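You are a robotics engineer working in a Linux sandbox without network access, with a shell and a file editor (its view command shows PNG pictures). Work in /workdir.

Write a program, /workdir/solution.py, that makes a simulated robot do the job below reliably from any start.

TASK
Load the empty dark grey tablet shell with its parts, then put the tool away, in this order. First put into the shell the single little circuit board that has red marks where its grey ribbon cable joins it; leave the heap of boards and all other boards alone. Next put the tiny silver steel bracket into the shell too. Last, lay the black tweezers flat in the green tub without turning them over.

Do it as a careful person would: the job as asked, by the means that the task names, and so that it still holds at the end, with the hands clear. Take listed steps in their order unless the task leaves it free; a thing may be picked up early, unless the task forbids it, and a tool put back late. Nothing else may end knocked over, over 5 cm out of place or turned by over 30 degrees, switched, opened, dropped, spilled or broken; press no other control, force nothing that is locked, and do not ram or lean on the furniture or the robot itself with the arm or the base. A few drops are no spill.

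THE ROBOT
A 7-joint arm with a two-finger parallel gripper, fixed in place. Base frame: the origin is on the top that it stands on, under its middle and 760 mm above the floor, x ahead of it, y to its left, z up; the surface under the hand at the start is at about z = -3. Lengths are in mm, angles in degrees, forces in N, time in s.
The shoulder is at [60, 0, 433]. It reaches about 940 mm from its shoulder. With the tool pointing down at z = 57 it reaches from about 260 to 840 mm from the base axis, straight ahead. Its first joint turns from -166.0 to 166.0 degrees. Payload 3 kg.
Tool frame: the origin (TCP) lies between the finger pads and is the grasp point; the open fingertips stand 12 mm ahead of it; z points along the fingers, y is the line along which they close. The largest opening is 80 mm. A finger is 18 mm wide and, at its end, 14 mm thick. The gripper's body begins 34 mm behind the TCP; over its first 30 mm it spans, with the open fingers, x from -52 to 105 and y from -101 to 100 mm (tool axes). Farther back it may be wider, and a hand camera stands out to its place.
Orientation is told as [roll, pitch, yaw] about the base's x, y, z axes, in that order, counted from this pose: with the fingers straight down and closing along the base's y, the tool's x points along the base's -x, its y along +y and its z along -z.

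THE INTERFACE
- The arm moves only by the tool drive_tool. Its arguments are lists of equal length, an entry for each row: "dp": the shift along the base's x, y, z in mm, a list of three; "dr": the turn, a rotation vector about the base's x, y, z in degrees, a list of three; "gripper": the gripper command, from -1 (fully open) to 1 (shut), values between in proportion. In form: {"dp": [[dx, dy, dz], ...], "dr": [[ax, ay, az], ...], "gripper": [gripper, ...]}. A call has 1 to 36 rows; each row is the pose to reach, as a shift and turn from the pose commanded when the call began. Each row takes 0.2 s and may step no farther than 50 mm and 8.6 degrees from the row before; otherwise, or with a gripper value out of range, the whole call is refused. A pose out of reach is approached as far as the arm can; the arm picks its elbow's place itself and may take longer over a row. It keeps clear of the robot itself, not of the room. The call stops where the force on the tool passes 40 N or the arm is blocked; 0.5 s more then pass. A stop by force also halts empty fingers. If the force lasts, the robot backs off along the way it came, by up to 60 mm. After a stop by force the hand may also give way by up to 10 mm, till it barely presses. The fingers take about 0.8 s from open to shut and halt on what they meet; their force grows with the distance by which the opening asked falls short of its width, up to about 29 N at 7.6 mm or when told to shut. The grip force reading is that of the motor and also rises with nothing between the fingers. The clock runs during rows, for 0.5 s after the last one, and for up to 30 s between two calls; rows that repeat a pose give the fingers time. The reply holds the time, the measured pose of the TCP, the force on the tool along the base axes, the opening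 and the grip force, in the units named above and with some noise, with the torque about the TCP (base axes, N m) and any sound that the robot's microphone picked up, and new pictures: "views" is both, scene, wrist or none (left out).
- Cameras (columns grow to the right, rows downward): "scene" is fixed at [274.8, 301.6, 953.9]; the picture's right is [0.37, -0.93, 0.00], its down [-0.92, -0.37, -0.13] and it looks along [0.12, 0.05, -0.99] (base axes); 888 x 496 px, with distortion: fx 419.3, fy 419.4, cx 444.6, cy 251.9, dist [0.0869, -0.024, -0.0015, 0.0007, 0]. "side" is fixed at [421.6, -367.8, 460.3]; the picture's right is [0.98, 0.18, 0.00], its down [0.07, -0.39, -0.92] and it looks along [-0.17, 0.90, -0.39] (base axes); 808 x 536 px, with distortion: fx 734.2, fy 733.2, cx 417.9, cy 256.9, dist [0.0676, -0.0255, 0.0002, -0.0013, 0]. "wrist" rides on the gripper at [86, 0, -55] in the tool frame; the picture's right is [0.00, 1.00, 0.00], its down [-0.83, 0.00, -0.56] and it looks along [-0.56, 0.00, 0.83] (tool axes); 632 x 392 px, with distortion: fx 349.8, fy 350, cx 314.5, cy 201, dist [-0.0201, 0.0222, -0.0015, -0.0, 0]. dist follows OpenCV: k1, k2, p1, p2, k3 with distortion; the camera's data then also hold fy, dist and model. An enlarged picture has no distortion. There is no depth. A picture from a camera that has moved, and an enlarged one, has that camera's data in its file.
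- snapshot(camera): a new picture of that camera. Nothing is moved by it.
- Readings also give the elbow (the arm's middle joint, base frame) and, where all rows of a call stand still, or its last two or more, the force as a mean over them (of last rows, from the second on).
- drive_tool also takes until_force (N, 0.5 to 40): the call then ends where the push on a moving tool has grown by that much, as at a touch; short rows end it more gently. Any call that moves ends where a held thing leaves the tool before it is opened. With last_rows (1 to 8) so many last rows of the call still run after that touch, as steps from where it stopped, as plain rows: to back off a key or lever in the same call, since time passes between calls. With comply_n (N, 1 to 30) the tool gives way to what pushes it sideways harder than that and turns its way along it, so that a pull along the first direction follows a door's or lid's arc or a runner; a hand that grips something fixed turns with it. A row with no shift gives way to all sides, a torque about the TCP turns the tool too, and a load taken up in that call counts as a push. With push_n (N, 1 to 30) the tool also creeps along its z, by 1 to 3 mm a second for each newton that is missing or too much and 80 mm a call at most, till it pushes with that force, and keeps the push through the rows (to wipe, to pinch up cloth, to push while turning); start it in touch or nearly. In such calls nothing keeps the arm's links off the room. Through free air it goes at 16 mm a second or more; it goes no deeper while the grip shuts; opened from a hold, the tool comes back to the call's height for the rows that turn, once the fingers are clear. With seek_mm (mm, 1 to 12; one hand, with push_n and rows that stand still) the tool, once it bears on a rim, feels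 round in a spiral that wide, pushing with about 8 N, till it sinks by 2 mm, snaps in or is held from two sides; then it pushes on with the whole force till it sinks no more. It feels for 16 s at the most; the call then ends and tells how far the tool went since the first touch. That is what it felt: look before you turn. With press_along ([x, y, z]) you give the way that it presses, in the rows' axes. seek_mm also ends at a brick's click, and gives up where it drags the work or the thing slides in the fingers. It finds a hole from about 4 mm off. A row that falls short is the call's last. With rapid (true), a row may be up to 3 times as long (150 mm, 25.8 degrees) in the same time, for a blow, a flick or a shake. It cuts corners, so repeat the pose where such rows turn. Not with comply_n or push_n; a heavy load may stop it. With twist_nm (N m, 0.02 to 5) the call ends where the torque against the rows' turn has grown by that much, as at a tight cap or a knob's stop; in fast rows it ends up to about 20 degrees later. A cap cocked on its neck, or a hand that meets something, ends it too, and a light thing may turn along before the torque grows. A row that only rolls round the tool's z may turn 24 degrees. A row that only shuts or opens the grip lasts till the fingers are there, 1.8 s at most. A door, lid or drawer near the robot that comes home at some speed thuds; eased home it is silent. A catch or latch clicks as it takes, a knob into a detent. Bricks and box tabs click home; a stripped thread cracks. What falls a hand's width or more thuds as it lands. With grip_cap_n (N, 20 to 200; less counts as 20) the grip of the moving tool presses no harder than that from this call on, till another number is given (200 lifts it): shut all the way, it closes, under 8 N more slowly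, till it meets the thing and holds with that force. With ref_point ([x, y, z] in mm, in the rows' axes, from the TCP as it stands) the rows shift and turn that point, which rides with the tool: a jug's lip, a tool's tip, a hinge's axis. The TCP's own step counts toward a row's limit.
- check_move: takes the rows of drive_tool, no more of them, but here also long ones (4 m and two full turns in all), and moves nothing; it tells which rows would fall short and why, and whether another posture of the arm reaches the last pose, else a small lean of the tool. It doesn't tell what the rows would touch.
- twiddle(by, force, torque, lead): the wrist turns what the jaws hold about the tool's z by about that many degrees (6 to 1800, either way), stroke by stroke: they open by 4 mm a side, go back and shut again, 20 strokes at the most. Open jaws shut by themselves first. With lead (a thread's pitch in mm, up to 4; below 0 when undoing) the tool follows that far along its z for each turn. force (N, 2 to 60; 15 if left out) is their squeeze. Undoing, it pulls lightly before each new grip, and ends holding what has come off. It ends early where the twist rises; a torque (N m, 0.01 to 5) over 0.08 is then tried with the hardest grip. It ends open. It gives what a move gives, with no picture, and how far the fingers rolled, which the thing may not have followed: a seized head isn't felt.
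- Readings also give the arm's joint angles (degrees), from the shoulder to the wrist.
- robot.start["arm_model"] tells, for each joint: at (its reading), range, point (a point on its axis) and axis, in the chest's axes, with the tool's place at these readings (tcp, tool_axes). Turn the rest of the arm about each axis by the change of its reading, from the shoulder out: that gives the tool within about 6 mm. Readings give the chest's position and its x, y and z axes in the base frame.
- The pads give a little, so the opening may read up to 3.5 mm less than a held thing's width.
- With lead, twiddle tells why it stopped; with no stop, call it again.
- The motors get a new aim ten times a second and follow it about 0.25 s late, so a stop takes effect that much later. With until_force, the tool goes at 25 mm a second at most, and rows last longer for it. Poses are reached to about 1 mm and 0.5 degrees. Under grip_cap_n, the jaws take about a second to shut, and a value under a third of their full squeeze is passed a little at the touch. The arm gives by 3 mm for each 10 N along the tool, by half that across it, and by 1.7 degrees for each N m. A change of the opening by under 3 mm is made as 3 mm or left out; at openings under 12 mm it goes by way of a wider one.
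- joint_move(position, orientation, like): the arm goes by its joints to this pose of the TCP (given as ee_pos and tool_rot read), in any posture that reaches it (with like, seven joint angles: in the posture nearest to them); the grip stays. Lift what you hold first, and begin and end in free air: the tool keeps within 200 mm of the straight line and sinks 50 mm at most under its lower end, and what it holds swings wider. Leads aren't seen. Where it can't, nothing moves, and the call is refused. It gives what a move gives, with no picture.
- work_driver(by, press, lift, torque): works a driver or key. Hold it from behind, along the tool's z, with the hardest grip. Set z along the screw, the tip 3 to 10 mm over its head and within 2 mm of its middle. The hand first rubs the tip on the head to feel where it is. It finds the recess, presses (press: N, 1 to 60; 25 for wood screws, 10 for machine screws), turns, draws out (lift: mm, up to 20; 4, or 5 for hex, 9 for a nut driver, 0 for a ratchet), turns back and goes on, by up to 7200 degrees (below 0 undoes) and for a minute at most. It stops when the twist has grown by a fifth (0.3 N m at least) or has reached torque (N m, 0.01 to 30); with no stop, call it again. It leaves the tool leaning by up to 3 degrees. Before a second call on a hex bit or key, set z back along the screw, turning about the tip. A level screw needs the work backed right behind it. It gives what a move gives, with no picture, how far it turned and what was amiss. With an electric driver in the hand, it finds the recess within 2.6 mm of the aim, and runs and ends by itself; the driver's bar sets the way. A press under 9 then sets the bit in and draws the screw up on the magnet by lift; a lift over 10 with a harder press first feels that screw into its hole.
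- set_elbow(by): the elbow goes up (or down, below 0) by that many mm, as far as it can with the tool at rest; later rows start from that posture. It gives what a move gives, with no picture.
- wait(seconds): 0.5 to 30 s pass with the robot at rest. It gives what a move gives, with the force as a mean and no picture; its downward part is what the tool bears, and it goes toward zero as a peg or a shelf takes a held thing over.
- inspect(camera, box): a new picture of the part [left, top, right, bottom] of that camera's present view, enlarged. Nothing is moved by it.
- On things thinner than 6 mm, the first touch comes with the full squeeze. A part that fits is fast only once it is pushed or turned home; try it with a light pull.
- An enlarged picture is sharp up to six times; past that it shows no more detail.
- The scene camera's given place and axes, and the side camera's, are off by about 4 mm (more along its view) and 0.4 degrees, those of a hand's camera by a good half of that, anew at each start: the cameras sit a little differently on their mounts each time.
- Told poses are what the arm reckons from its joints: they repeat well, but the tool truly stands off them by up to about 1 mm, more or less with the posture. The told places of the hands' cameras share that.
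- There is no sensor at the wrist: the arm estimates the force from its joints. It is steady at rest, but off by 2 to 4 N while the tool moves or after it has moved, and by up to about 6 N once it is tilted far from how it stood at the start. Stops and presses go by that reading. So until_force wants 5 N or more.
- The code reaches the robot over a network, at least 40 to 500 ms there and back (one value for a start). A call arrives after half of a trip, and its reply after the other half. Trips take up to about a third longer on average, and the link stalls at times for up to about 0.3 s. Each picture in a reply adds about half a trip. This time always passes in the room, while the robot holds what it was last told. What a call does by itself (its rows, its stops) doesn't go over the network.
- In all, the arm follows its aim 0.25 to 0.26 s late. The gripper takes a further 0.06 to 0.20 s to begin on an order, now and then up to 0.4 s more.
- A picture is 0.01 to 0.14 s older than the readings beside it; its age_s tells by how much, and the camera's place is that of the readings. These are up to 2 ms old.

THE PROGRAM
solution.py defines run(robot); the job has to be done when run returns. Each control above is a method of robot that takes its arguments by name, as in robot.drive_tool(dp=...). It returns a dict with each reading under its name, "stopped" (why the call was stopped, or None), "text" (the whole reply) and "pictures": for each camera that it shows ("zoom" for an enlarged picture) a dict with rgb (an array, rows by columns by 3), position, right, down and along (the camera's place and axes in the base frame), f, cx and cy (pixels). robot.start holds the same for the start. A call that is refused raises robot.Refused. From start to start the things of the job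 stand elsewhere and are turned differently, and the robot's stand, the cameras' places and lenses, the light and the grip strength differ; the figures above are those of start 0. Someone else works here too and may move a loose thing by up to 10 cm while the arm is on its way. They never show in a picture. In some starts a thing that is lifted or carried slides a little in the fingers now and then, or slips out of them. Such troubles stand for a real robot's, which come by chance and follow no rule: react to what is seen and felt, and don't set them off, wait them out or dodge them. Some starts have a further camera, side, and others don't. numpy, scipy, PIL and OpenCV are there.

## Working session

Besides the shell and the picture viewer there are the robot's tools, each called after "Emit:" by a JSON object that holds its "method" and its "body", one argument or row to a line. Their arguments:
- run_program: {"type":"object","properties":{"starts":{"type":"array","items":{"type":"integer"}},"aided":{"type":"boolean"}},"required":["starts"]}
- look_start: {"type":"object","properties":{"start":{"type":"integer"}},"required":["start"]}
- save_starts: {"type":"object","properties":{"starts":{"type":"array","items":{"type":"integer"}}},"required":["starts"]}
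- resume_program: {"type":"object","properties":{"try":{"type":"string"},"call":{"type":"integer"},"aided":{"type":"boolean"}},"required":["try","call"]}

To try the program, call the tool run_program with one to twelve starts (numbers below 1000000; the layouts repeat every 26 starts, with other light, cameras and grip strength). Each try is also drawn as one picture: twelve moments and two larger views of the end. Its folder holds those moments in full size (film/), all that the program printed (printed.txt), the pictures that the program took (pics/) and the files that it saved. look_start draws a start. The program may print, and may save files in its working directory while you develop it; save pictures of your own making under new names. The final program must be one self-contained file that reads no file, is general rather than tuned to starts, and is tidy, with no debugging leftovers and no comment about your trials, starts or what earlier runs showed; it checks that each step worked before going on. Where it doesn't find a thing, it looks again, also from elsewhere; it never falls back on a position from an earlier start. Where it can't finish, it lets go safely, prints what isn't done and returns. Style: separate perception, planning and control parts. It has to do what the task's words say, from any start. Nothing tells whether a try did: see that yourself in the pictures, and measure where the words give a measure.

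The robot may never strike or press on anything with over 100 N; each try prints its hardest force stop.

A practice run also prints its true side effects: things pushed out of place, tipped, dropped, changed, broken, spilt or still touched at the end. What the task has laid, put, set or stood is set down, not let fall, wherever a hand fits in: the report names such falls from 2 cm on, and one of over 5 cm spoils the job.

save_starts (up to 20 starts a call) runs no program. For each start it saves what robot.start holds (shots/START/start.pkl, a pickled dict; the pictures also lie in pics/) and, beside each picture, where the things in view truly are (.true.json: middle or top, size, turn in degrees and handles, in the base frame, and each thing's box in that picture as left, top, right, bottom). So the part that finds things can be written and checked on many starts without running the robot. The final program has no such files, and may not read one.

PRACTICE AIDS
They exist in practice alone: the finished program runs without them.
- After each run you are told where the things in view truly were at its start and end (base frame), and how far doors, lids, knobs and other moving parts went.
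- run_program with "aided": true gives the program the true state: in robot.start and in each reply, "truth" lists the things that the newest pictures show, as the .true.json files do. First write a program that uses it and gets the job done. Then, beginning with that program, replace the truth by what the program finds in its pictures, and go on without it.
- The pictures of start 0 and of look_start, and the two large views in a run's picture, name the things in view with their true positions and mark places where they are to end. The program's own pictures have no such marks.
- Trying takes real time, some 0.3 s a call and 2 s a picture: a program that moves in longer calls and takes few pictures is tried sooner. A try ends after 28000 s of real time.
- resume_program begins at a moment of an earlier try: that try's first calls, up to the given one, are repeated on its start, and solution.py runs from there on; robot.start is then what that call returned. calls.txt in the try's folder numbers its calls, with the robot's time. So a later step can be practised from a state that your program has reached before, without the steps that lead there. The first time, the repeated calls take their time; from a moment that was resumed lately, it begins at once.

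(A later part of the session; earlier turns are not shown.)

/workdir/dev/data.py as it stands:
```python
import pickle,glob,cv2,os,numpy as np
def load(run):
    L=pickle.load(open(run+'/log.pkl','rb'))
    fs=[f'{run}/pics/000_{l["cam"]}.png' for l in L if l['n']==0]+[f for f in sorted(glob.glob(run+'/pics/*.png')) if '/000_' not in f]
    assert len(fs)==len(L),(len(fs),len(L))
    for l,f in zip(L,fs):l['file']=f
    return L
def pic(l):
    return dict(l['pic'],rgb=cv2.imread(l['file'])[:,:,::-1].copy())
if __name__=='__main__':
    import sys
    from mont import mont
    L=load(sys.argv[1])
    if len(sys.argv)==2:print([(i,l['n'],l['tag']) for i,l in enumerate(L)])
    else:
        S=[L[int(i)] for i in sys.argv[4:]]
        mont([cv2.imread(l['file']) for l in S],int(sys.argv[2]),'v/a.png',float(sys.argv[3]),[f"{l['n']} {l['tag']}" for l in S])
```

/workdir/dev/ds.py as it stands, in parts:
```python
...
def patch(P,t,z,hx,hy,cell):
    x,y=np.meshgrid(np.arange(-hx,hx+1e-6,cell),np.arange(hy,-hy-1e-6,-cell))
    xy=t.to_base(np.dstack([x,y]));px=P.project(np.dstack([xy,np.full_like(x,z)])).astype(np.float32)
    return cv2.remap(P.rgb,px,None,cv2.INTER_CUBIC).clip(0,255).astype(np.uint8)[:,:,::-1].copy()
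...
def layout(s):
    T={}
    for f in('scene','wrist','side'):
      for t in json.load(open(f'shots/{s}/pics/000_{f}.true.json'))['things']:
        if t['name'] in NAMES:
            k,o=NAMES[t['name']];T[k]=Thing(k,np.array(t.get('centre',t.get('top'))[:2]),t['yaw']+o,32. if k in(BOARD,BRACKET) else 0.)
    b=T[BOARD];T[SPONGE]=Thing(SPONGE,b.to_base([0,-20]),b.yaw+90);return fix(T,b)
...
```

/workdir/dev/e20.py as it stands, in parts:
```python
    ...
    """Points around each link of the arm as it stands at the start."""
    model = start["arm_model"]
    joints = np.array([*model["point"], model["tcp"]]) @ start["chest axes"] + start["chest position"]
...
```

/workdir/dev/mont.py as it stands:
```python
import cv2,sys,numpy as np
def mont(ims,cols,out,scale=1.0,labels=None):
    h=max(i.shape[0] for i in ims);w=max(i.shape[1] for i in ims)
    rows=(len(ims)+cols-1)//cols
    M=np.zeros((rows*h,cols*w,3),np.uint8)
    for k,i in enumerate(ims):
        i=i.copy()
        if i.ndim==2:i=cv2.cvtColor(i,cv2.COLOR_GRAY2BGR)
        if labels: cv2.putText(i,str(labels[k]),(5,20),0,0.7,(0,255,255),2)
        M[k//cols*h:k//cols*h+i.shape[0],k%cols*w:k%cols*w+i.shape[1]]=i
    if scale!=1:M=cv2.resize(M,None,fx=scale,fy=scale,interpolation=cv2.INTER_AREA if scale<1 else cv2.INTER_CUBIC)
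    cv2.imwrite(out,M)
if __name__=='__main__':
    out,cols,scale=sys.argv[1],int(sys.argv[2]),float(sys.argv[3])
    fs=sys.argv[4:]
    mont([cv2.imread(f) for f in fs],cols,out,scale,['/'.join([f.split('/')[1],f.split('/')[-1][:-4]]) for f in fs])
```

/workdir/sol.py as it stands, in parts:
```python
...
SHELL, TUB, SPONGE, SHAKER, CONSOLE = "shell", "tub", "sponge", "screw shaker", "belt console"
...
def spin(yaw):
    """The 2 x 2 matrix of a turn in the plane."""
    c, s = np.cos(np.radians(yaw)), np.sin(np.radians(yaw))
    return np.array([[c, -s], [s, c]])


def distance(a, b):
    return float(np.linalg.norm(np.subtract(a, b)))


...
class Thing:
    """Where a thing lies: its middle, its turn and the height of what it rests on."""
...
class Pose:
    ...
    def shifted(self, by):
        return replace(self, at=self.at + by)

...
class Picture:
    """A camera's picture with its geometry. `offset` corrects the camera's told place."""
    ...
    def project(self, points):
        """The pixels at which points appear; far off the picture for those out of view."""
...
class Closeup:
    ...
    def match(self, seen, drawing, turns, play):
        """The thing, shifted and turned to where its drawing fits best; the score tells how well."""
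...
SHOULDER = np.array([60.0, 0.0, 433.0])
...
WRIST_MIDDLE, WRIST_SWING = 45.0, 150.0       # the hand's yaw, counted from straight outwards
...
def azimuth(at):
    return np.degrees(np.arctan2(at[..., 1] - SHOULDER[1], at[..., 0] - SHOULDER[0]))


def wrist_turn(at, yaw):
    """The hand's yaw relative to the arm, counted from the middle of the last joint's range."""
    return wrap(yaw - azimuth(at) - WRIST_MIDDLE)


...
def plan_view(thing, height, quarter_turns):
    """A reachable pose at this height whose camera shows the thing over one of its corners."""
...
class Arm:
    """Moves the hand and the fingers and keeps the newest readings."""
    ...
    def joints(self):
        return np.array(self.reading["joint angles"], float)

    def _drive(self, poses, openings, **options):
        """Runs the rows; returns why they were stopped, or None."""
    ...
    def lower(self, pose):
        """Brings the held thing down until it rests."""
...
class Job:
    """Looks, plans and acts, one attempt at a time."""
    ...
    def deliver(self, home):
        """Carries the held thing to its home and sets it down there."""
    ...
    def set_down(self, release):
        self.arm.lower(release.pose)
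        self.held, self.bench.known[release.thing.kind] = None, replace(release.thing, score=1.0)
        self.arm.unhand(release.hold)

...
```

View /workdir/v/a.png

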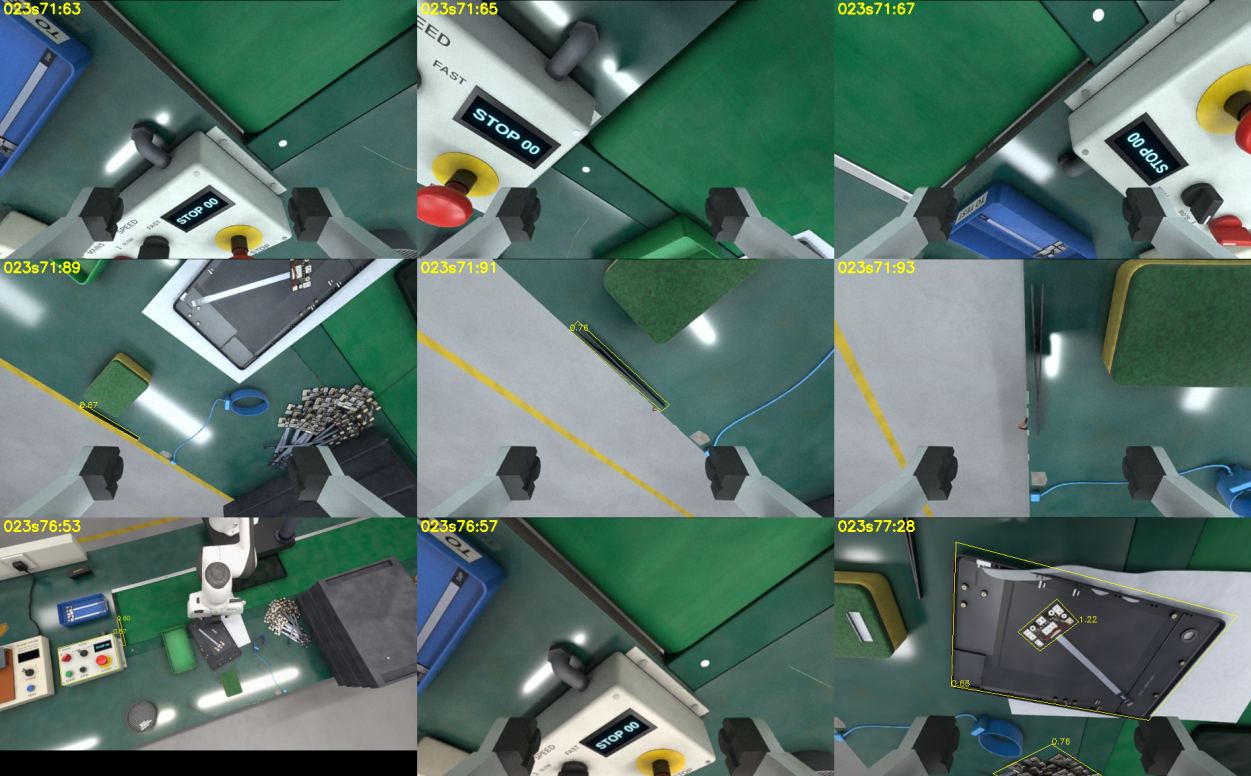

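```bash
cd /workdir && python3 - <<'E'
import glob,re,numpy as np
d={}
for f in sorted(glob.glob('runs/02[23]*/printed.txt')+glob.glob('runs/01[4-7]*/printed.txt')):
    for l in open(f):
        m=re.match(r'   PLAN plan_release .*?\[\s*\S+\s+\S+\s+(\S+)\s*\]',l)
        if m:z=float(m[1])
        m=re.match(r'\d+ deliver.set_down.lower.feel (\w+) \S+ \[\S+ \S+ (\S+)\].*stopped',l)
        if m:d.setdefault(m[1],[]).append(float(m[2])-z)
for k in d:print(k,len(d[k]),np.percentile(d[k],[0,10,50,90,100]).round(1))
E
cat > dev/x3.py <<'E'

def run(robot):
    job=Job(robot);arm=job.arm
    def st(t):print(t,arm.reading['ee_pos'],arm.reading['tool_rot'],arm.joints.round(),arm.reading['elbow'],arm.reading['text'][-200:] if 'short' in arm.reading['text'] else '')
    st('start')
    pose, turn = arm.pose, arm.joints[6] + WRIST_MIDDLE
    rows = [replace(pose, yaw=pose.yaw + share * turn) for share in np.linspace(0, 1, 2 + int(abs(turn) / 7))]
    arm._drive(rows, [80] * len(rows));st('turn')
    r=robot.set_elbow(by=200);arm.reading=r;st('elbow');print(r['text'][:300])
    def jm(t,p,**k):
        try:arm.reading=robot.joint_move(position=p.at.tolist(),orientation=[p.roll,p.pitch,p.yaw],**k);st(t);return True
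        except robot.Refused as e:print(t,'REFUSED',e)
    p=arm.pose;q=arm.joints
    jm('as now',p,like=[float(azimuth(p.at)),*map(float,q[1:]*[np.cos(np.radians(q[2])),0,1,0,1,1])]) or jm('canon',p,like=[float(azimuth(p.at)),-15,0,160,0,35,-45])
    v=plan_view(job.bench.known[SHELL],270,0);print(v)
    jm('view',v,like=[float(azimuth(v.at)),0,0,140,0,35,float(-wrist_turn(v.at,v.yaw)-45)]) or jm('view any',v)
E
cat sol.py dev/x3.py > solution.py
```

```text
board 28 [-3.  -0.8  0.4  0.8  4.3]
bracket 27 [-0.7 -0.3  0.4  0.8  1.8]
tweezers 26 [-4.9 -2.2  0.6  2.2  3.1]
```

Emit:
{"method": "run_program", "body": {
  "starts": [48],
  "aided": true
}}

```text
start 48: the program ran to its end; ended at 16 s after 7 calls; force stops 0; side effects: none; picture: runs/024_start48/film.png
truly, at the start (base frame, mm): returned board middle [270.0, 720.0, 34.0], turned 0.0 degrees; tablet shell middle [272.0, 493.0, 5.0], turned 169.0 degrees; steel bracket middle [256.0, 679.0, 34.0], turned 72.0 degrees; tweezers middle [615.0, 543.0, 4.0], turned -145.0 degrees; green pass tub inside top [430.0, 500.0, 2.0], turned 180.0 degrees; face-down charging board middle [-77.0, 423.0, 2.0], turned 97.0 degrees; face-down charging board middle [-88.0, 441.0, 8.0], turned 90.0 degrees; charging board middle [-37.0, 423.0, 3.0], turned 112.0 degrees; charging board middle [-36.0, 447.0, 10.0], turned 116.0 degrees; face-down charging board middle [-53.0, 444.0, 5.0], turned 109.0 degrees; belt tray middle [-18.0, 233.0, 4.0], turned 180.0 degrees; charging board middle [-77.0, 457.0, 7.0], turned 96.0 degrees; charging board middle [-105.0, 447.0, 3.0], turned 84.0 degrees; charging board middle [-80.0, 477.0, 14.0], turned 87.0 degrees; charging board middle [-56.0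, 476.0, 14.0], turned 105.0 degrees; face-down charging board middle [-96.0, 482.0, 15.0], turned 83.0 degrees
truly, at the end (base frame, mm): returned board middle [270.0, 720.0, 34.0], turned 0.0 degrees; tablet shell middle [272.0, 493.0, 5.0], turned 169.0 degrees; steel bracket middle [256.0, 679.0, 34.0], turned 72.0 degrees; tweezers middle [615.0, 543.0, 4.0], turned -145.0 degrees; green pass tub inside top [430.0, 500.0, 2.0], turned 180.0 degrees; face-down charging board middle [-77.0, 423.0, 2.0], turned 97.0 degrees; face-down charging board middle [-88.0, 441.0, 8.0], turned 90.0 degrees; charging board middle [-37.0, 423.0, 3.0], turned 112.0 degrees; charging board middle [-36.0, 447.0, 10.0], turned 116.0 degrees; face-down charging board middle [-53.0, 444.0, 5.0], turned 109.0 degrees; belt tray middle [-18.0, 233.0, 4.0], turned 180.0 degrees; charging board middle [-77.0, 457.0, 7.0], turned 96.0 degrees; charging board middle [-105.0, 447.0, 3.0], turned 84.0 degrees; charging board middle [-80.0, 477.0, 14.0], turned 87.0 degrees; charging board middle [-56.0, 476.0, 14.0], turned 105.0 degrees; face-down charging board middle [-96.0, 482.0, 15.0], turned 83.0 degrees
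start [-74.5, 327.5, 294.9] [0.1, -0.1, 0.0] [ 47. -52.  72. 158.  58.  61.  71.] [-155.1, -115.9, 650.0] 
turn [-74.5, 327.2, 294.6] [0.2, 0.0, 116.2] [ 47. -52.  72. 158.  59.  62. -46.] [-158.1, -116.0, 646.9] 
elbow [-74.4, 327.3, 294.6] [0.1, 0.0, 116.0] [ 47. -52.  72. 158.  59.  62. -46.] [-158.1, -116.0, 646.9] 
time: 14.5
ee_pos: [-74.4, 327.3, 294.6]
tool_rot: [0.1, 0.0, 116.0]
wrist_force: [1.9, -0.9, -0.3]
wrist_torque: [0.1, 0.08, 0.11]
width: 80.0
grasp_force: 0.0
joint angles: [46.6, -52.3, 71.8, 158.1, 58.7, 61.7, -45.6]
elbow: [-158.1, -116.0, 646.9]
out of reach, approached as far as the arm can: 
as now REFUSED it found no way there; nothing moved
canon REFUSED it found no way there; nothing moved
Pose(at=array([192.83557272, 438.26714427, 270.        ]), yaw=np.float64(33.7), pitch=np.float64(0.0), roll=np.float64(0.0))
view REFUSED it found no way there; nothing moved
view any REFUSED it found no way there; nothing moved
```

Emit:
{"method": "save_starts", "body": {
  "starts": [48,1001,1002,1003,1004,1005,1006,1007,1008,1009,1010,1011,1012,1013,1014,1015,1016,1017,1018,1019]
}}

```text
shots/48: start.pkl, pics/000_scene.true.json, pics/000_wrist.true.json, pics/000_side.true.json
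shots/1001: start.pkl, pics/000_scene.true.json, pics/000_wrist.true.json, pics/000_side.true.json
shots/1002: start.pkl, pics/000_scene.true.json, pics/000_wrist.true.json, pics/000_side.true.json
shots/1003: start.pkl, pics/000_scene.true.json, pics/000_wrist.true.json, pics/000_side.true.json
shots/1004: start.pkl, pics/000_scene.true.json, pics/000_wrist.true.json, pics/000_side.true.json
shots/1005: start.pkl, pics/000_scene.true.json, pics/000_wrist.true.json, pics/000_side.true.json
shots/1006: start.pkl, pics/000_scene.true.json, pics/000_wrist.true.json, pics/000_side.true.json
shots/1007: start.pkl, pics/000_scene.true.json, pics/000_wrist.true.json, pics/000_side.true.json
shots/1008: start.pkl, pics/000_scene.true.json, pics/000_wrist.true.json, pics/000_side.true.json
shots/1009: start.pkl, pics/000_scene.true.json, pics/000_wrist.true.json, pics/000_side.true.json
shots/1010: start.pkl, pics/000_scene.true.json, pics/000_wrist.true.json, pics/000_side.true.json
shots/1011: start.pkl, pics/000_scene.true.json, pics/000_wrist.true.json, pics/000_side.true.json
shots/1012: start.pkl, pics/000_scene.true.json, pics/000_wrist.true.json, pics/000_side.true.json
shots/1013: start.pkl, pics/000_scene.true.json, pics/000_wrist.true.json, pics/000_side.true.json
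shots/1014: start.pkl, pics/000_scene.true.json, pics/000_wrist.true.json, pics/000_side.true.json
shots/1015: start.pkl, pics/000_scene.true.json, pics/000_wrist.true.json, pics/000_side.true.json
shots/1016: start.pkl, pics/000_scene.true.json, pics/000_wrist.true.json, pics/000_side.true.json
shots/1017: start.pkl, pics/000_scene.true.json, pics/000_wrist.true.json, pics/000_side.true.json
shots/1018: start.pkl, pics/000_scene.true.json, pics/000_wrist.true.json, pics/000_side.true.json
shots/1019: start.pkl, pics/000_scene.true.json, pics/000_wrist.true.json, pics/000_side.true.json
```

```bash
cd /workdir && python3 - <<'E'
import sys;sys.path.insert(0,'dev')
from ds import *
for s in [48,*range(1001,1020)]:
    d=pickle.load(open(f'shots/{s}/start.pkl','rb'));T=layout(s%26);p=np.array(d['ee_pos'])
    print(s,s%26,[round(x) for x in d['joint angles']],p.round(),'r',round(distance(p[:2],SHOULDER[:2])),'az',round(azimuth(p)),'tub',round(azimuth(T[TUB].xy)),'cam',round(azimuth(np.array(d['pictures']['scene']['position']))))
E
grep -h "^0 start" runs/023*/printed.txt | cut -c1-100; ls runs/024_start48/film
```

```text
48 22 [47, -52, 72, 158, 58, 61, 71] [-74. 328. 295.] r 354 az 112 tub 53 cam 53
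1001 13 [64, 15, -1, 135, 1, 30, 63] [291. 458. 220.] r 513 az 63 tub 62 cam 98
1002 14 [70, -2, 2, 139, 0, 43, 71] [214. 454. 320.] r 480 az 71 tub 47 cam 63
1003 15 [70, 2, 1, 150, 0, 28, 71] [202. 412. 237.] r 436 az 71 tub 53 cam 58
1004 16 [35, 5, 1, 134, 0, 40, 36] [473. 300. 294.] r 510 az 36 tub 34 cam 57
1005 17 [70, -4, 2, 142, 0, 42, 73] [198. 447. 318.] r 468 az 73 tub 54 cam 28
1006 18 [52, -16, 48, 147, 17, 45, 87] [-12. 426. 327.] r 432 az 100 tub 47 cam 85
1007 19 [22, -11, -37, 150, -11, 40, -6] [ 474. -102.  306.] r 427 az -14 tub -16 cam 10
1008 20 [-22, 13, -1, 137, 0, 30, -24] [ 523. -201.  226.] r 505 az -23 tub 5 cam 24
1009 21 [97, 9, -7, 127, 2, 44, 88] [ 64. 544. 305.] r 544 az 90 tub 47 cam 64
1010 22 [36, -4, 3, 149, 0, 35, 38] [401. 273. 278.] r 437 az 39 tub 53 cam 57
1011 23 [-110, -14, -1, 153, 0, 41, -111] [ -82. -378.  318.] r 404 az -111 tub -76 cam -67
1012 24 [65, -3, 2, 151, 0, 32, 66] [231. 393. 264.] r 429 az 67 tub 53 cam 61
1013 25 [-90, 0, -1, 141, 0, 39, -90] [  56. -477.  294.] r 477 az -90 tub -77 cam -71
1014 0 [12, 1, 0, 137, 0, 42, 12] [543. 101. 313.] r 494 az 12 tub 47 cam 64
1015 1 [-125, 8, -6, 145, 2, 28, -132] [-240. -352.  225.] r 463 az -130 tub -77 cam -84
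1016 2 [63, -1, 1, 159, 0, 22, 64] [229. 349. 220.] r 387 az 64 tub 53 cam 82
1017 3 [15, -11, -28, 150, -8, 40, -7] [476. -94. 311.] r 426 az -13 tub -63 cam -36
1018 4 [37, 0, 0, 156, 0, 24, 37] [382. 242. 226.] r 402 az 37 tub 40 cam 79
1019 5 [16, 2, 1, 151, 0, 26, 17] [469. 125. 232.] r 428 az 17 tub 40 cam 55
0 start 0.0 [170.8, 422.9, 281.7] [0, 0, 0] Fz 0.0 w 79.9 0.1 q 3 149 75  
0 start 0.0 [504.3, -243.0, 239.0] [0, 0, 0] Fz 0.0 w 80.1 0.1 q 4 136 -28  
0 start 0.0 [-223.0, -334.2, 298.3] [0, 0, 0] Fz 0.0 w 80.1 0.0 q -4 148 -130  
0 start 0.0 [484.0, 107.5, 289.0] [0, 0, 0] Fz 0.0 w 79.9 0.1 q 3 148 14  
0 start 0.0 [-74.5, 327.5, 294.9] [0, 0, 0] Fz 0.0 w 80.0 0.1 q 72 158 71  
0 start 0.0 [467.0, -131.5, 302.2] [0, 0, 0] Fz 0.0 w 80.0 0.1 q -46 150 -8  
0 start 0.0 [265.6, 469.5, 241.3] [0, 0, 0] Fz 0.0 w 80.0 0.1 q 2 135 67  
0 start 0.0 [-232.8, -313.7, 299.3] [0, 0, 0] Fz 0.0 w 79.9 0.0 q -8 150 -132  
0 start 0.0 [286.3, 391.6, 309.0] [0, 0, 0] Fz 0.0 w 80.0 0.0 q 3 145 60  
0 start 0.0 [-193.0, -409.1, 275.2] [0, 0, 0] Fz 0.0 w 79.9 0.1 q -1 141 -122  
00_0s.png
01_0s.png
02_0s.png
03_0s.png
04_0s.png
05_0s.png
06_13s.png
07_13s.png
08_13s.png
09_13s.png
10_16s.png
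11_16s.png
```

View /workdir/runs/024_start48/film.png

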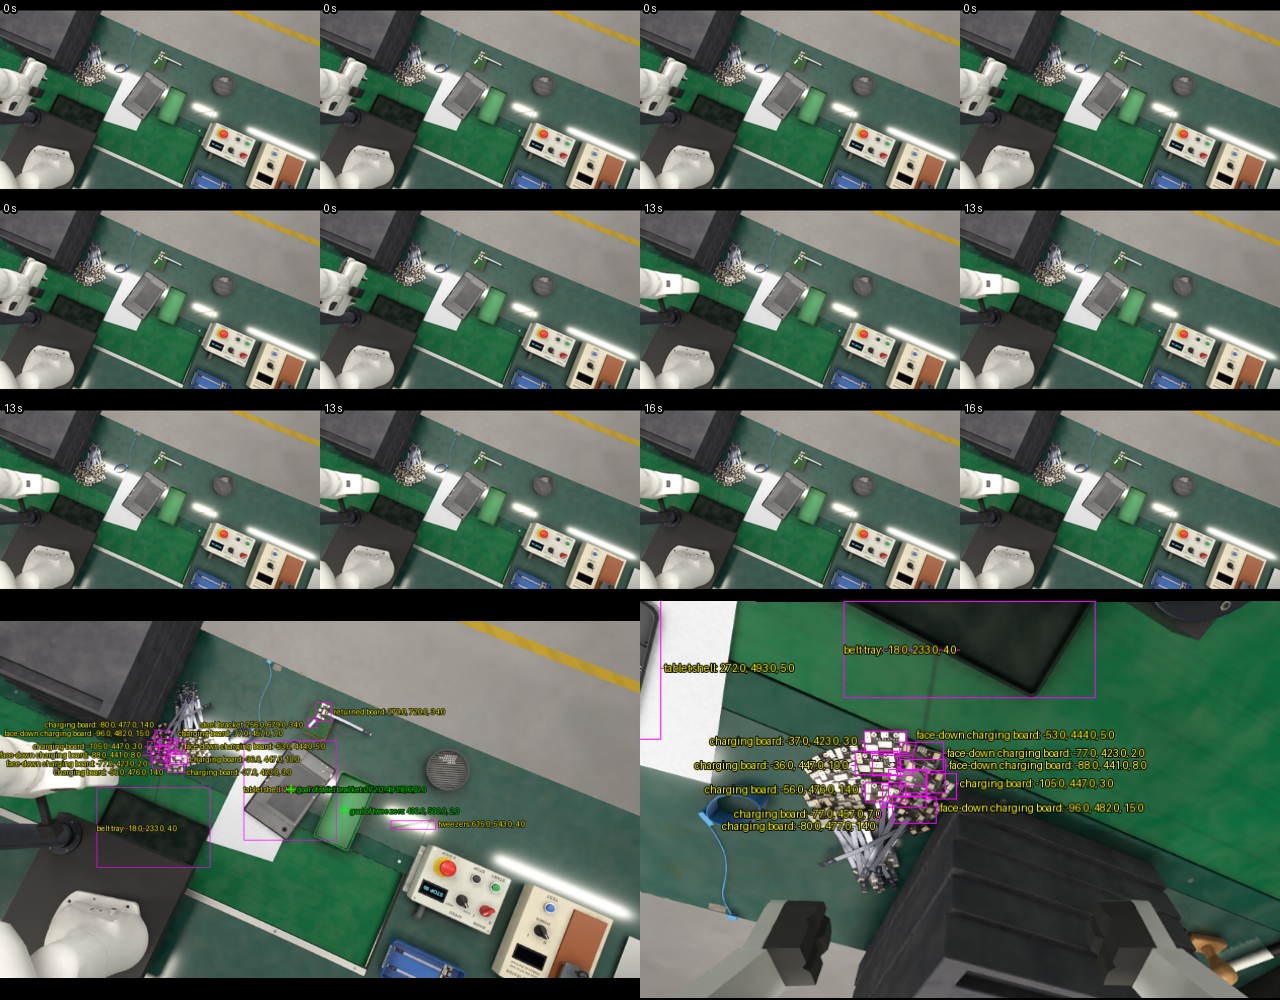

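```bash
cd /workdir && python3 - <<'E'
import sys;sys.path.insert(0,'dev')
from ds import *
ims=[];labs=[]
for s in (48,7,6,11):
    d=pickle.load(open(f'shots/{s}/start.pkl','rb'));P=Picture(d['pictures']['scene'])
    if s in(48,7):print(s,(np.array(d['arm_model']['point'])+[0,0,433]).round().tolist())
    print(P.place.round(),P.axes[1].round(2))
    im=patch(P,Thing(TUB,np.array([0.,100 if s!=11 else -100]),0),100,300,300,1.5)
    for x in range(-200,201,100):
        for y in range(-300,301,100):cv2.circle(im,(int((x+300)/1.5),int((300-(y-(100 if s!=11 else -100)))/1.5)),2 if(x or y) else 5,(0,0,255),-1)
    ims.append(im);labs.append(str(s))
d=pickle.load(open(f'shots/48/start.pkl','rb'));ims.append(cv2.resize(d['pictures']['side']['rgb'][:,:,::-1],(400,266)));labs.append('48 side')
ims.append(cv2.resize(d['pictures']['scene']['rgb'][:,:,::-1],(400,224)));labs.append('48')
mont(ims,3,'v/a.png',1,labs)
E
```

```text
48 [[60.0, 0.0, 433.0], [60.0, 0.0, 433.0], [-108.0, -181.0, 630.0], [-154.0, -116.0, 650.0], [-104.0, 244.0, 502.0], [-104.0, 244.0, 502.0], [-75.0, 327.0, 395.0]]
[ 389.  431. 1042.] [ 0.4  -0.91 -0.07]
7 [[60.0, 0.0, 433.0], [60.0, 0.0, 433.0], [294.0, 112.0, 613.0], [259.0, 187.0, 613.0], [-62.0, 352.0, 457.0], [-62.0, 352.0, 457.0], [-147.0, 375.0, 350.0]]
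[311. 470. 990.] [ 0.97 -0.24 -0.07]
[317. 619. 875.] [ 0.27  0.9  -0.35]
[  87. -573. 1410.] [-0.82 -0.57 -0.08]
```

View /workdir/v/a.png

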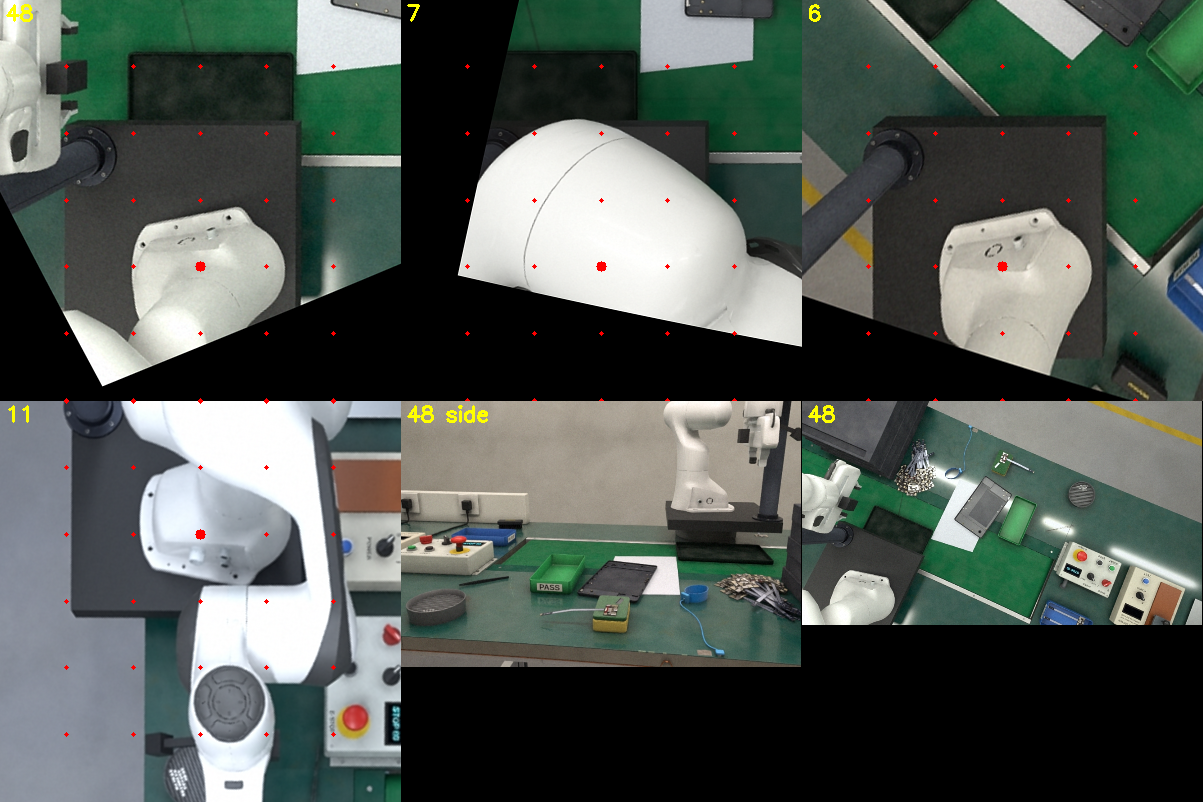

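```bash
cd /workdir && cat > dev/x3.py <<'E'

def run(robot):
    arm=Arm(robot)
    def st(t):print(t,arm.reading['ee_pos'],arm.reading['tool_rot'],arm.joints.round(),arm.reading['elbow'],[l[50:170] for l in arm.reading['text'].split('\n') if 'short' in l])
    st('start')
    for a in range(0,360,45):
        r=robot.check_move(dp=[[*(k*15*spin(a)[:,0]),0] for k in range(1,9)],dr=[[0,0,0]]*8,gripper=[-1]*8);print(a,r['text'][:110].replace('\n',' '))
    def jm(t,p,**k):
        try:arm.reading=robot.joint_move(position=p.at.tolist(),orientation=[p.roll,p.pitch,p.yaw],**k);st(t);return True
        except robot.Refused as e:print(t,'REFUSED')
    for i in range(6):
        p=arm.pose
        arm._drive([p.shifted([k*15,0,0]) for k in (1,2,3)],[80]*3);st('step')
        arm.reading=robot.set_elbow(by=200);st('elbow')
        p=arm.pose;q=arm.joints
        if jm('as now',p,like=[float(azimuth(p.at)),*map(float,q[1:]*[np.cos(np.radians(q[2])),0,1,0,1,1])]):break
E
cat sol.py dev/x3.py > solution.py
```

```text
(no output)
```

Emit:
{"method": "run_program", "body": {
  "starts": [48],
  "aided": true
}}

```text
start 48: the program ran to its end; ended at 18 s after 26 calls; force stops 0; side effects: none; picture: runs/026_start48/film.png
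truly, at the start (base frame, mm): returned board middle [270.0, 720.0, 34.0], turned 0.0 degrees; tablet shell middle [272.0, 493.0, 5.0], turned 169.0 degrees; steel bracket middle [256.0, 679.0, 34.0], turned 72.0 degrees; tweezers middle [615.0, 543.0, 4.0], turned -145.0 degrees; green pass tub inside top [430.0, 500.0, 2.0], turned 180.0 degrees; face-down charging board middle [-77.0, 423.0, 2.0], turned 97.0 degrees; face-down charging board middle [-88.0, 441.0, 8.0], turned 90.0 degrees; charging board middle [-37.0, 423.0, 3.0], turned 112.0 degrees; charging board middle [-36.0, 447.0, 10.0], turned 116.0 degrees; face-down charging board middle [-53.0, 444.0, 5.0], turned 109.0 degrees; belt tray middle [-18.0, 233.0, 4.0], turned 180.0 degrees; charging board middle [-77.0, 457.0, 7.0], turned 96.0 degrees; charging board middle [-105.0, 447.0, 3.0], turned 84.0 degrees; charging board middle [-80.0, 477.0, 14.0], turned 87.0 degrees; charging board middle [-56.0, 476.0, 14.0], turned 105.0 degrees; face-down charging board middle [-96.0, 482.0, 15.0], turned 83.0 degrees
truly, at the end (base frame, mm): returned board middle [270.0, 720.0, 34.0], turned 0.0 degrees; tablet shell middle [272.0, 493.0, 5.0], turned 169.0 degrees; steel bracket middle [256.0, 679.0, 34.0], turned 72.0 degrees; tweezers middle [615.0, 543.0, 4.0], turned -145.0 degrees; green pass tub inside top [430.0, 500.0, 2.0], turned 180.0 degrees; charging board middle [-37.0, 423.0, 3.0], turned 112.0 degrees; charging board middle [-36.0, 447.0, 10.0], turned 116.0 degrees; belt tray middle [-18.0, 233.0, 4.0], turned 180.0 degrees; face-down charging board middle [-77.0, 423.0, 2.0], turned 97.0 degrees; face-down charging board middle [-53.0, 444.0, 5.0], turned 109.0 degrees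; face-down charging board middle [-88.0, 441.0, 8.0], turned 90.0 degrees; charging board middle [-14.0, 451.0, 3.0], turned 126.0 degrees; charging board middle [-56.0, 476.0, 14.0], turned 105.0 degrees; charging board middle [-77.0, 457.0, 7.0], turned 96.0 degrees; charging board middle [-5.0, 477.0, 13.0], turned 128.0 degrees; charging board middle [-25.0, 486.0, 15.0], turned 120.0 degrees
arm would meet the robot's body; short by 8.0 mm and 0.0 degre
45 would fall short: row 4, 5, 6, 7, 8 (row 4: the arm would meet the robot's body; short by 7.0 mm and 0.0 degre
90 every row is in reach
135 every row is in reach
180 would fall short: row 3, 4, 5, 6, 7, 8 (row 3: the arm would meet the robot's body; short by 8.0 mm and 0.0 de
225 would fall short: row 1, 2, 3, 4, 5, 6, 7, 8 (row 1: the arm would meet the robot's body; short by 4.0 mm and 
270 would fall short: row 1, 2, 3, 4, 5, 6, 7, 8 (row 1: the arm would meet the robot's body; short by 5.0 mm and 
315 would fall short: row 5, 6, 7, 8 (row 5: the arm would meet the robot's body; short by 15.0 mm and 0.0 degrees
step [-29.9, 327.0, 294.5] [0.1, 0.0, 0.0] [ 36. -72.  75. 159.  70.  78.  56.] [-225.1, -108.0, 550.9] []
elbow [-30.2, 327.1, 294.6] [0.1, -0.1, 0.0] [ 36. -72.  75. 159.  70.  78.  57.] [-225.0, -108.1, 550.0] []
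as now REFUSED
step [-30.2, 327.0, 294.6] [0.1, -0.1, 0.0] [ 36. -72.  75. 159.  70.  78.  57.] [-225.0, -108.1, 550.0] ["w 1 (row 1: the arm would meet the robot's body; short by 15.0 mm and 0.0 degrees)"]
elbow [-30.2, 327.0, 294.6] [0.1, -0.1, 0.0] [ 36. -72.  75. 159.  70.  78.  57.] [-225.0, -108.1, 550.0] []
as now REFUSED
step [-29.4, 327.6, 294.5] [0.1, -0.1, -0.1] [ 36. -72.  75. 159.  70.  78.  56.] [-225.1, -107.1, 550.9] ["w 1 (row 1: the arm would meet the robot's body; short by 14.0 mm and 0.0 degrees)"]
elbow [-29.4, 327.6, 294.5] [0.1, -0.1, 0.0] [ 36. -72.  75. 159.  70.  78.  56.] [-225.1, -107.1, 550.9] []
as now REFUSED
step [-29.4, 327.6, 294.5] [0.1, -0.1, 0.0] [ 36. -72.  75. 159.  70.  78.  56.] [-225.1, -107.1, 550.9] ["w 1 (row 1: the arm would meet the robot's body; short by 15.0 mm and 0.0 degrees)"]
elbow [-29.4, 327.6, 294.5] [0.1, -0.1, 0.0] [ 36. -72.  75. 159.  70.  78.  56.] [-225.1, -107.1, 550.9] []
as now REFUSED
step [-29.4, 327.6, 294.5] [0.1, -0.1, 0.0] [ 36. -72.  75. 159.  70.  78.  56.] [-225.1, -107.1, 550.9] ["w 1 (row 1: the arm would meet the robot's body; short by 15.0 mm and 0.0 degrees)"]
elbow [-29.4, 327.6, 294.5] [0.1, -0.1, 0.0] [ 36. -72.  75. 159.  70.  78.  56.] [-225.1, -107.1, 550.9] []
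as now REFUSED
step [-29.4, 327.6, 294.5] [0.1, -0.1, 0.0] [ 36. -72.  75. 159.  70.  78.  56.] [-225.1, -107.1, 550.9] ["w 1 (row 1: the arm would meet the robot's body; short by 15.0 mm and 0.0 degrees)"]
elbow [-29.4, 327.6, 294.5] [0.1, -0.1, 0.0] [ 36. -72.  75. 159.  70.  78.  56.] [-225.1, -107.1, 550.9] []
as now REFUSED
```

```bash
cd /workdir && cat > dev/x3.py <<'E'

def run(robot):
    import re
    arm=Arm(robot);p=arm.pose
    for up in (-100,0,150,300,450,600):
      o=[]
      for d in ((0,0),(0,100),(0,200),(0,300),(-100,100),(-200,200),(-100,250)):
        a=np.array([*d,up],float);b=np.array([250,420,p.at[2]+up])-p.at
        dp=[(a*k/10).tolist() for k in range(1,11)]+[(a+(b-a)*k/15).tolist() for k in range(1,16)]
        t=robot.check_move(dp=dp,dr=[[0,0,0]]*25,gripper=[-1]*25)['text']
        m=re.search(r'\(row (\d+): (.*?);',t);o.append(m[1]+m[2][-5:] if m else 'OK')
      print(up,o)
    print(t)
E
cat sol.py dev/x3.py > solution.py; python3 - <<'E'
import sys;sys.path.insert(0,'dev')
from ds import *
best=[]
for f in glob.glob('shots/*/start.pkl'):
    d=pickle.load(open(f,'rb'))
    for c in('scene','side'):
        if c not in d['pictures']:continue
        P=Picture(d['pictures'][c]);z=np.arange(100,1300,20);px=P.project(np.c_[z*0-165,z*0+165,z]);ok=np.all((px>0)&(px<P.usable.shape[::-1]),axis=1)
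        if ok.any():best.append((z[ok].max(),f,c,P))
best.sort(key=lambda b:-b[0]);ims=[];labs=[]
for z,f,c,P in best[:2]:
    im=P.rgb.astype(np.uint8)[:,:,::-1].copy()
    for h in range(100,1300,100):cv2.putText(im,'.'+str(h),tuple(P.project([-165,165,h]).astype(int).tolist()),0,.4,(0,0,255))
    ims.append(cv2.resize(im,None,fx=.75,fy=.75));labs.append(f+c)
mont(ims,2,'v/a.png',1,labs)
E
```

```text
(no output)
```

Emit:
{"method": "resume_program", "body": {
  "try": "026_start48",
  "call": 1
}}

```text
start 48: the program ran to its end; ended at 13 s after 42 calls; force stops 0; side effects: none; picture: runs/027_start48/film.png
truly, at the start (base frame, mm): returned board middle [270.0, 720.0, 34.0], turned 0.0 degrees; tablet shell middle [272.0, 493.0, 5.0], turned 169.0 degrees; steel bracket middle [256.0, 679.0, 34.0], turned 72.0 degrees; tweezers middle [615.0, 543.0, 4.0], turned -145.0 degrees; green pass tub inside top [430.0, 500.0, 2.0], turned 180.0 degrees; face-down charging board middle [-77.0, 423.0, 2.0], turned 97.0 degrees; face-down charging board middle [-88.0, 441.0, 8.0], turned 90.0 degrees; charging board middle [-37.0, 423.0, 3.0], turned 112.0 degrees; charging board middle [-36.0, 447.0, 10.0], turned 116.0 degrees; face-down charging board middle [-53.0, 444.0, 5.0], turned 109.0 degrees; belt tray middle [-18.0, 233.0, 4.0], turned 180.0 degrees; charging board middle [-77.0, 457.0, 7.0], turned 96.0 degrees; charging board middle [-105.0, 447.0, 3.0], turned 84.0 degrees; charging board middle [-80.0, 477.0, 14.0], turned 87.0 degrees; charging board middle [-56.0, 476.0, 14.0], turned 105.0 degrees; face-down charging board middle [-96.0, 482.0, 15.0], turned 83.0 degrees
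truly, at the end (base frame, mm): returned board middle [270.0, 720.0, 34.0], turned 0.0 degrees; tablet shell middle [272.0, 493.0, 5.0], turned 169.0 degrees; steel bracket middle [256.0, 679.0, 34.0], turned 72.0 degrees; tweezers middle [615.0, 543.0, 4.0], turned -145.0 degrees; green pass tub inside top [430.0, 500.0, 2.0], turned 180.0 degrees; face-down charging board middle [-77.0, 423.0, 2.0], turned 97.0 degrees; face-down charging board middle [-88.0, 441.0, 8.0], turned 90.0 degrees; charging board middle [-37.0, 423.0, 3.0], turned 112.0 degrees; charging board middle [-36.0, 447.0, 10.0], turned 116.0 degrees; face-down charging board middle [-53.0, 444.0, 5.0], turned 109.0 degrees; belt tray middle [-18.0, 233.0, 4.0], turned 180.0 degrees; charging board middle [-77.0, 457.0, 7.0], turned 96.0 degrees; charging board middle [-105.0, 447.0, 3.0], turned 84.0 degrees; charging board middle [-80.0, 477.0, 14.0], turned 87.0 degrees; charging board middle [-56.0, 476.0, 14.0], turned 105.0 degrees; face-down charging board middle [-96.0, 482.0, 15.0], turned 83.0 degrees
-100 ['13 body', '11 body', '16 body', '9 body', '14 body', '18 body', '18 body']
0 ['13 body', '11 body', '17 body', '8 body', '14 body', '18 body', '18 body']
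150 ['12 body', '11 body', '14 body', '8 body', '14 body', '18 body', '10 body']
300 ['12 body', '7 body', '9 body', '7 body', '13 body', '10 body', '9 body']
450 ['8 body', '6 body', '4 body', '6 body', '9 body', '8 body', '7 body']
600 ['6 body', '5 body', '4 body', '5 body', '7 body', '7 body', '6 body']
would fall short: row 6, 7, 8, 9, 10, 11, 12, 13, 14, 15, 16, 17, 18, 19, 20, 21, 22, 23, 24, 25 (row 6: the arm would meet the robot's body; short by 44.0 mm and 0.0 degrees; no clear posture reaches the last pose from here; it does with the tool turned by [30.0, 0.0, 0.0] degrees about the base axes)
```

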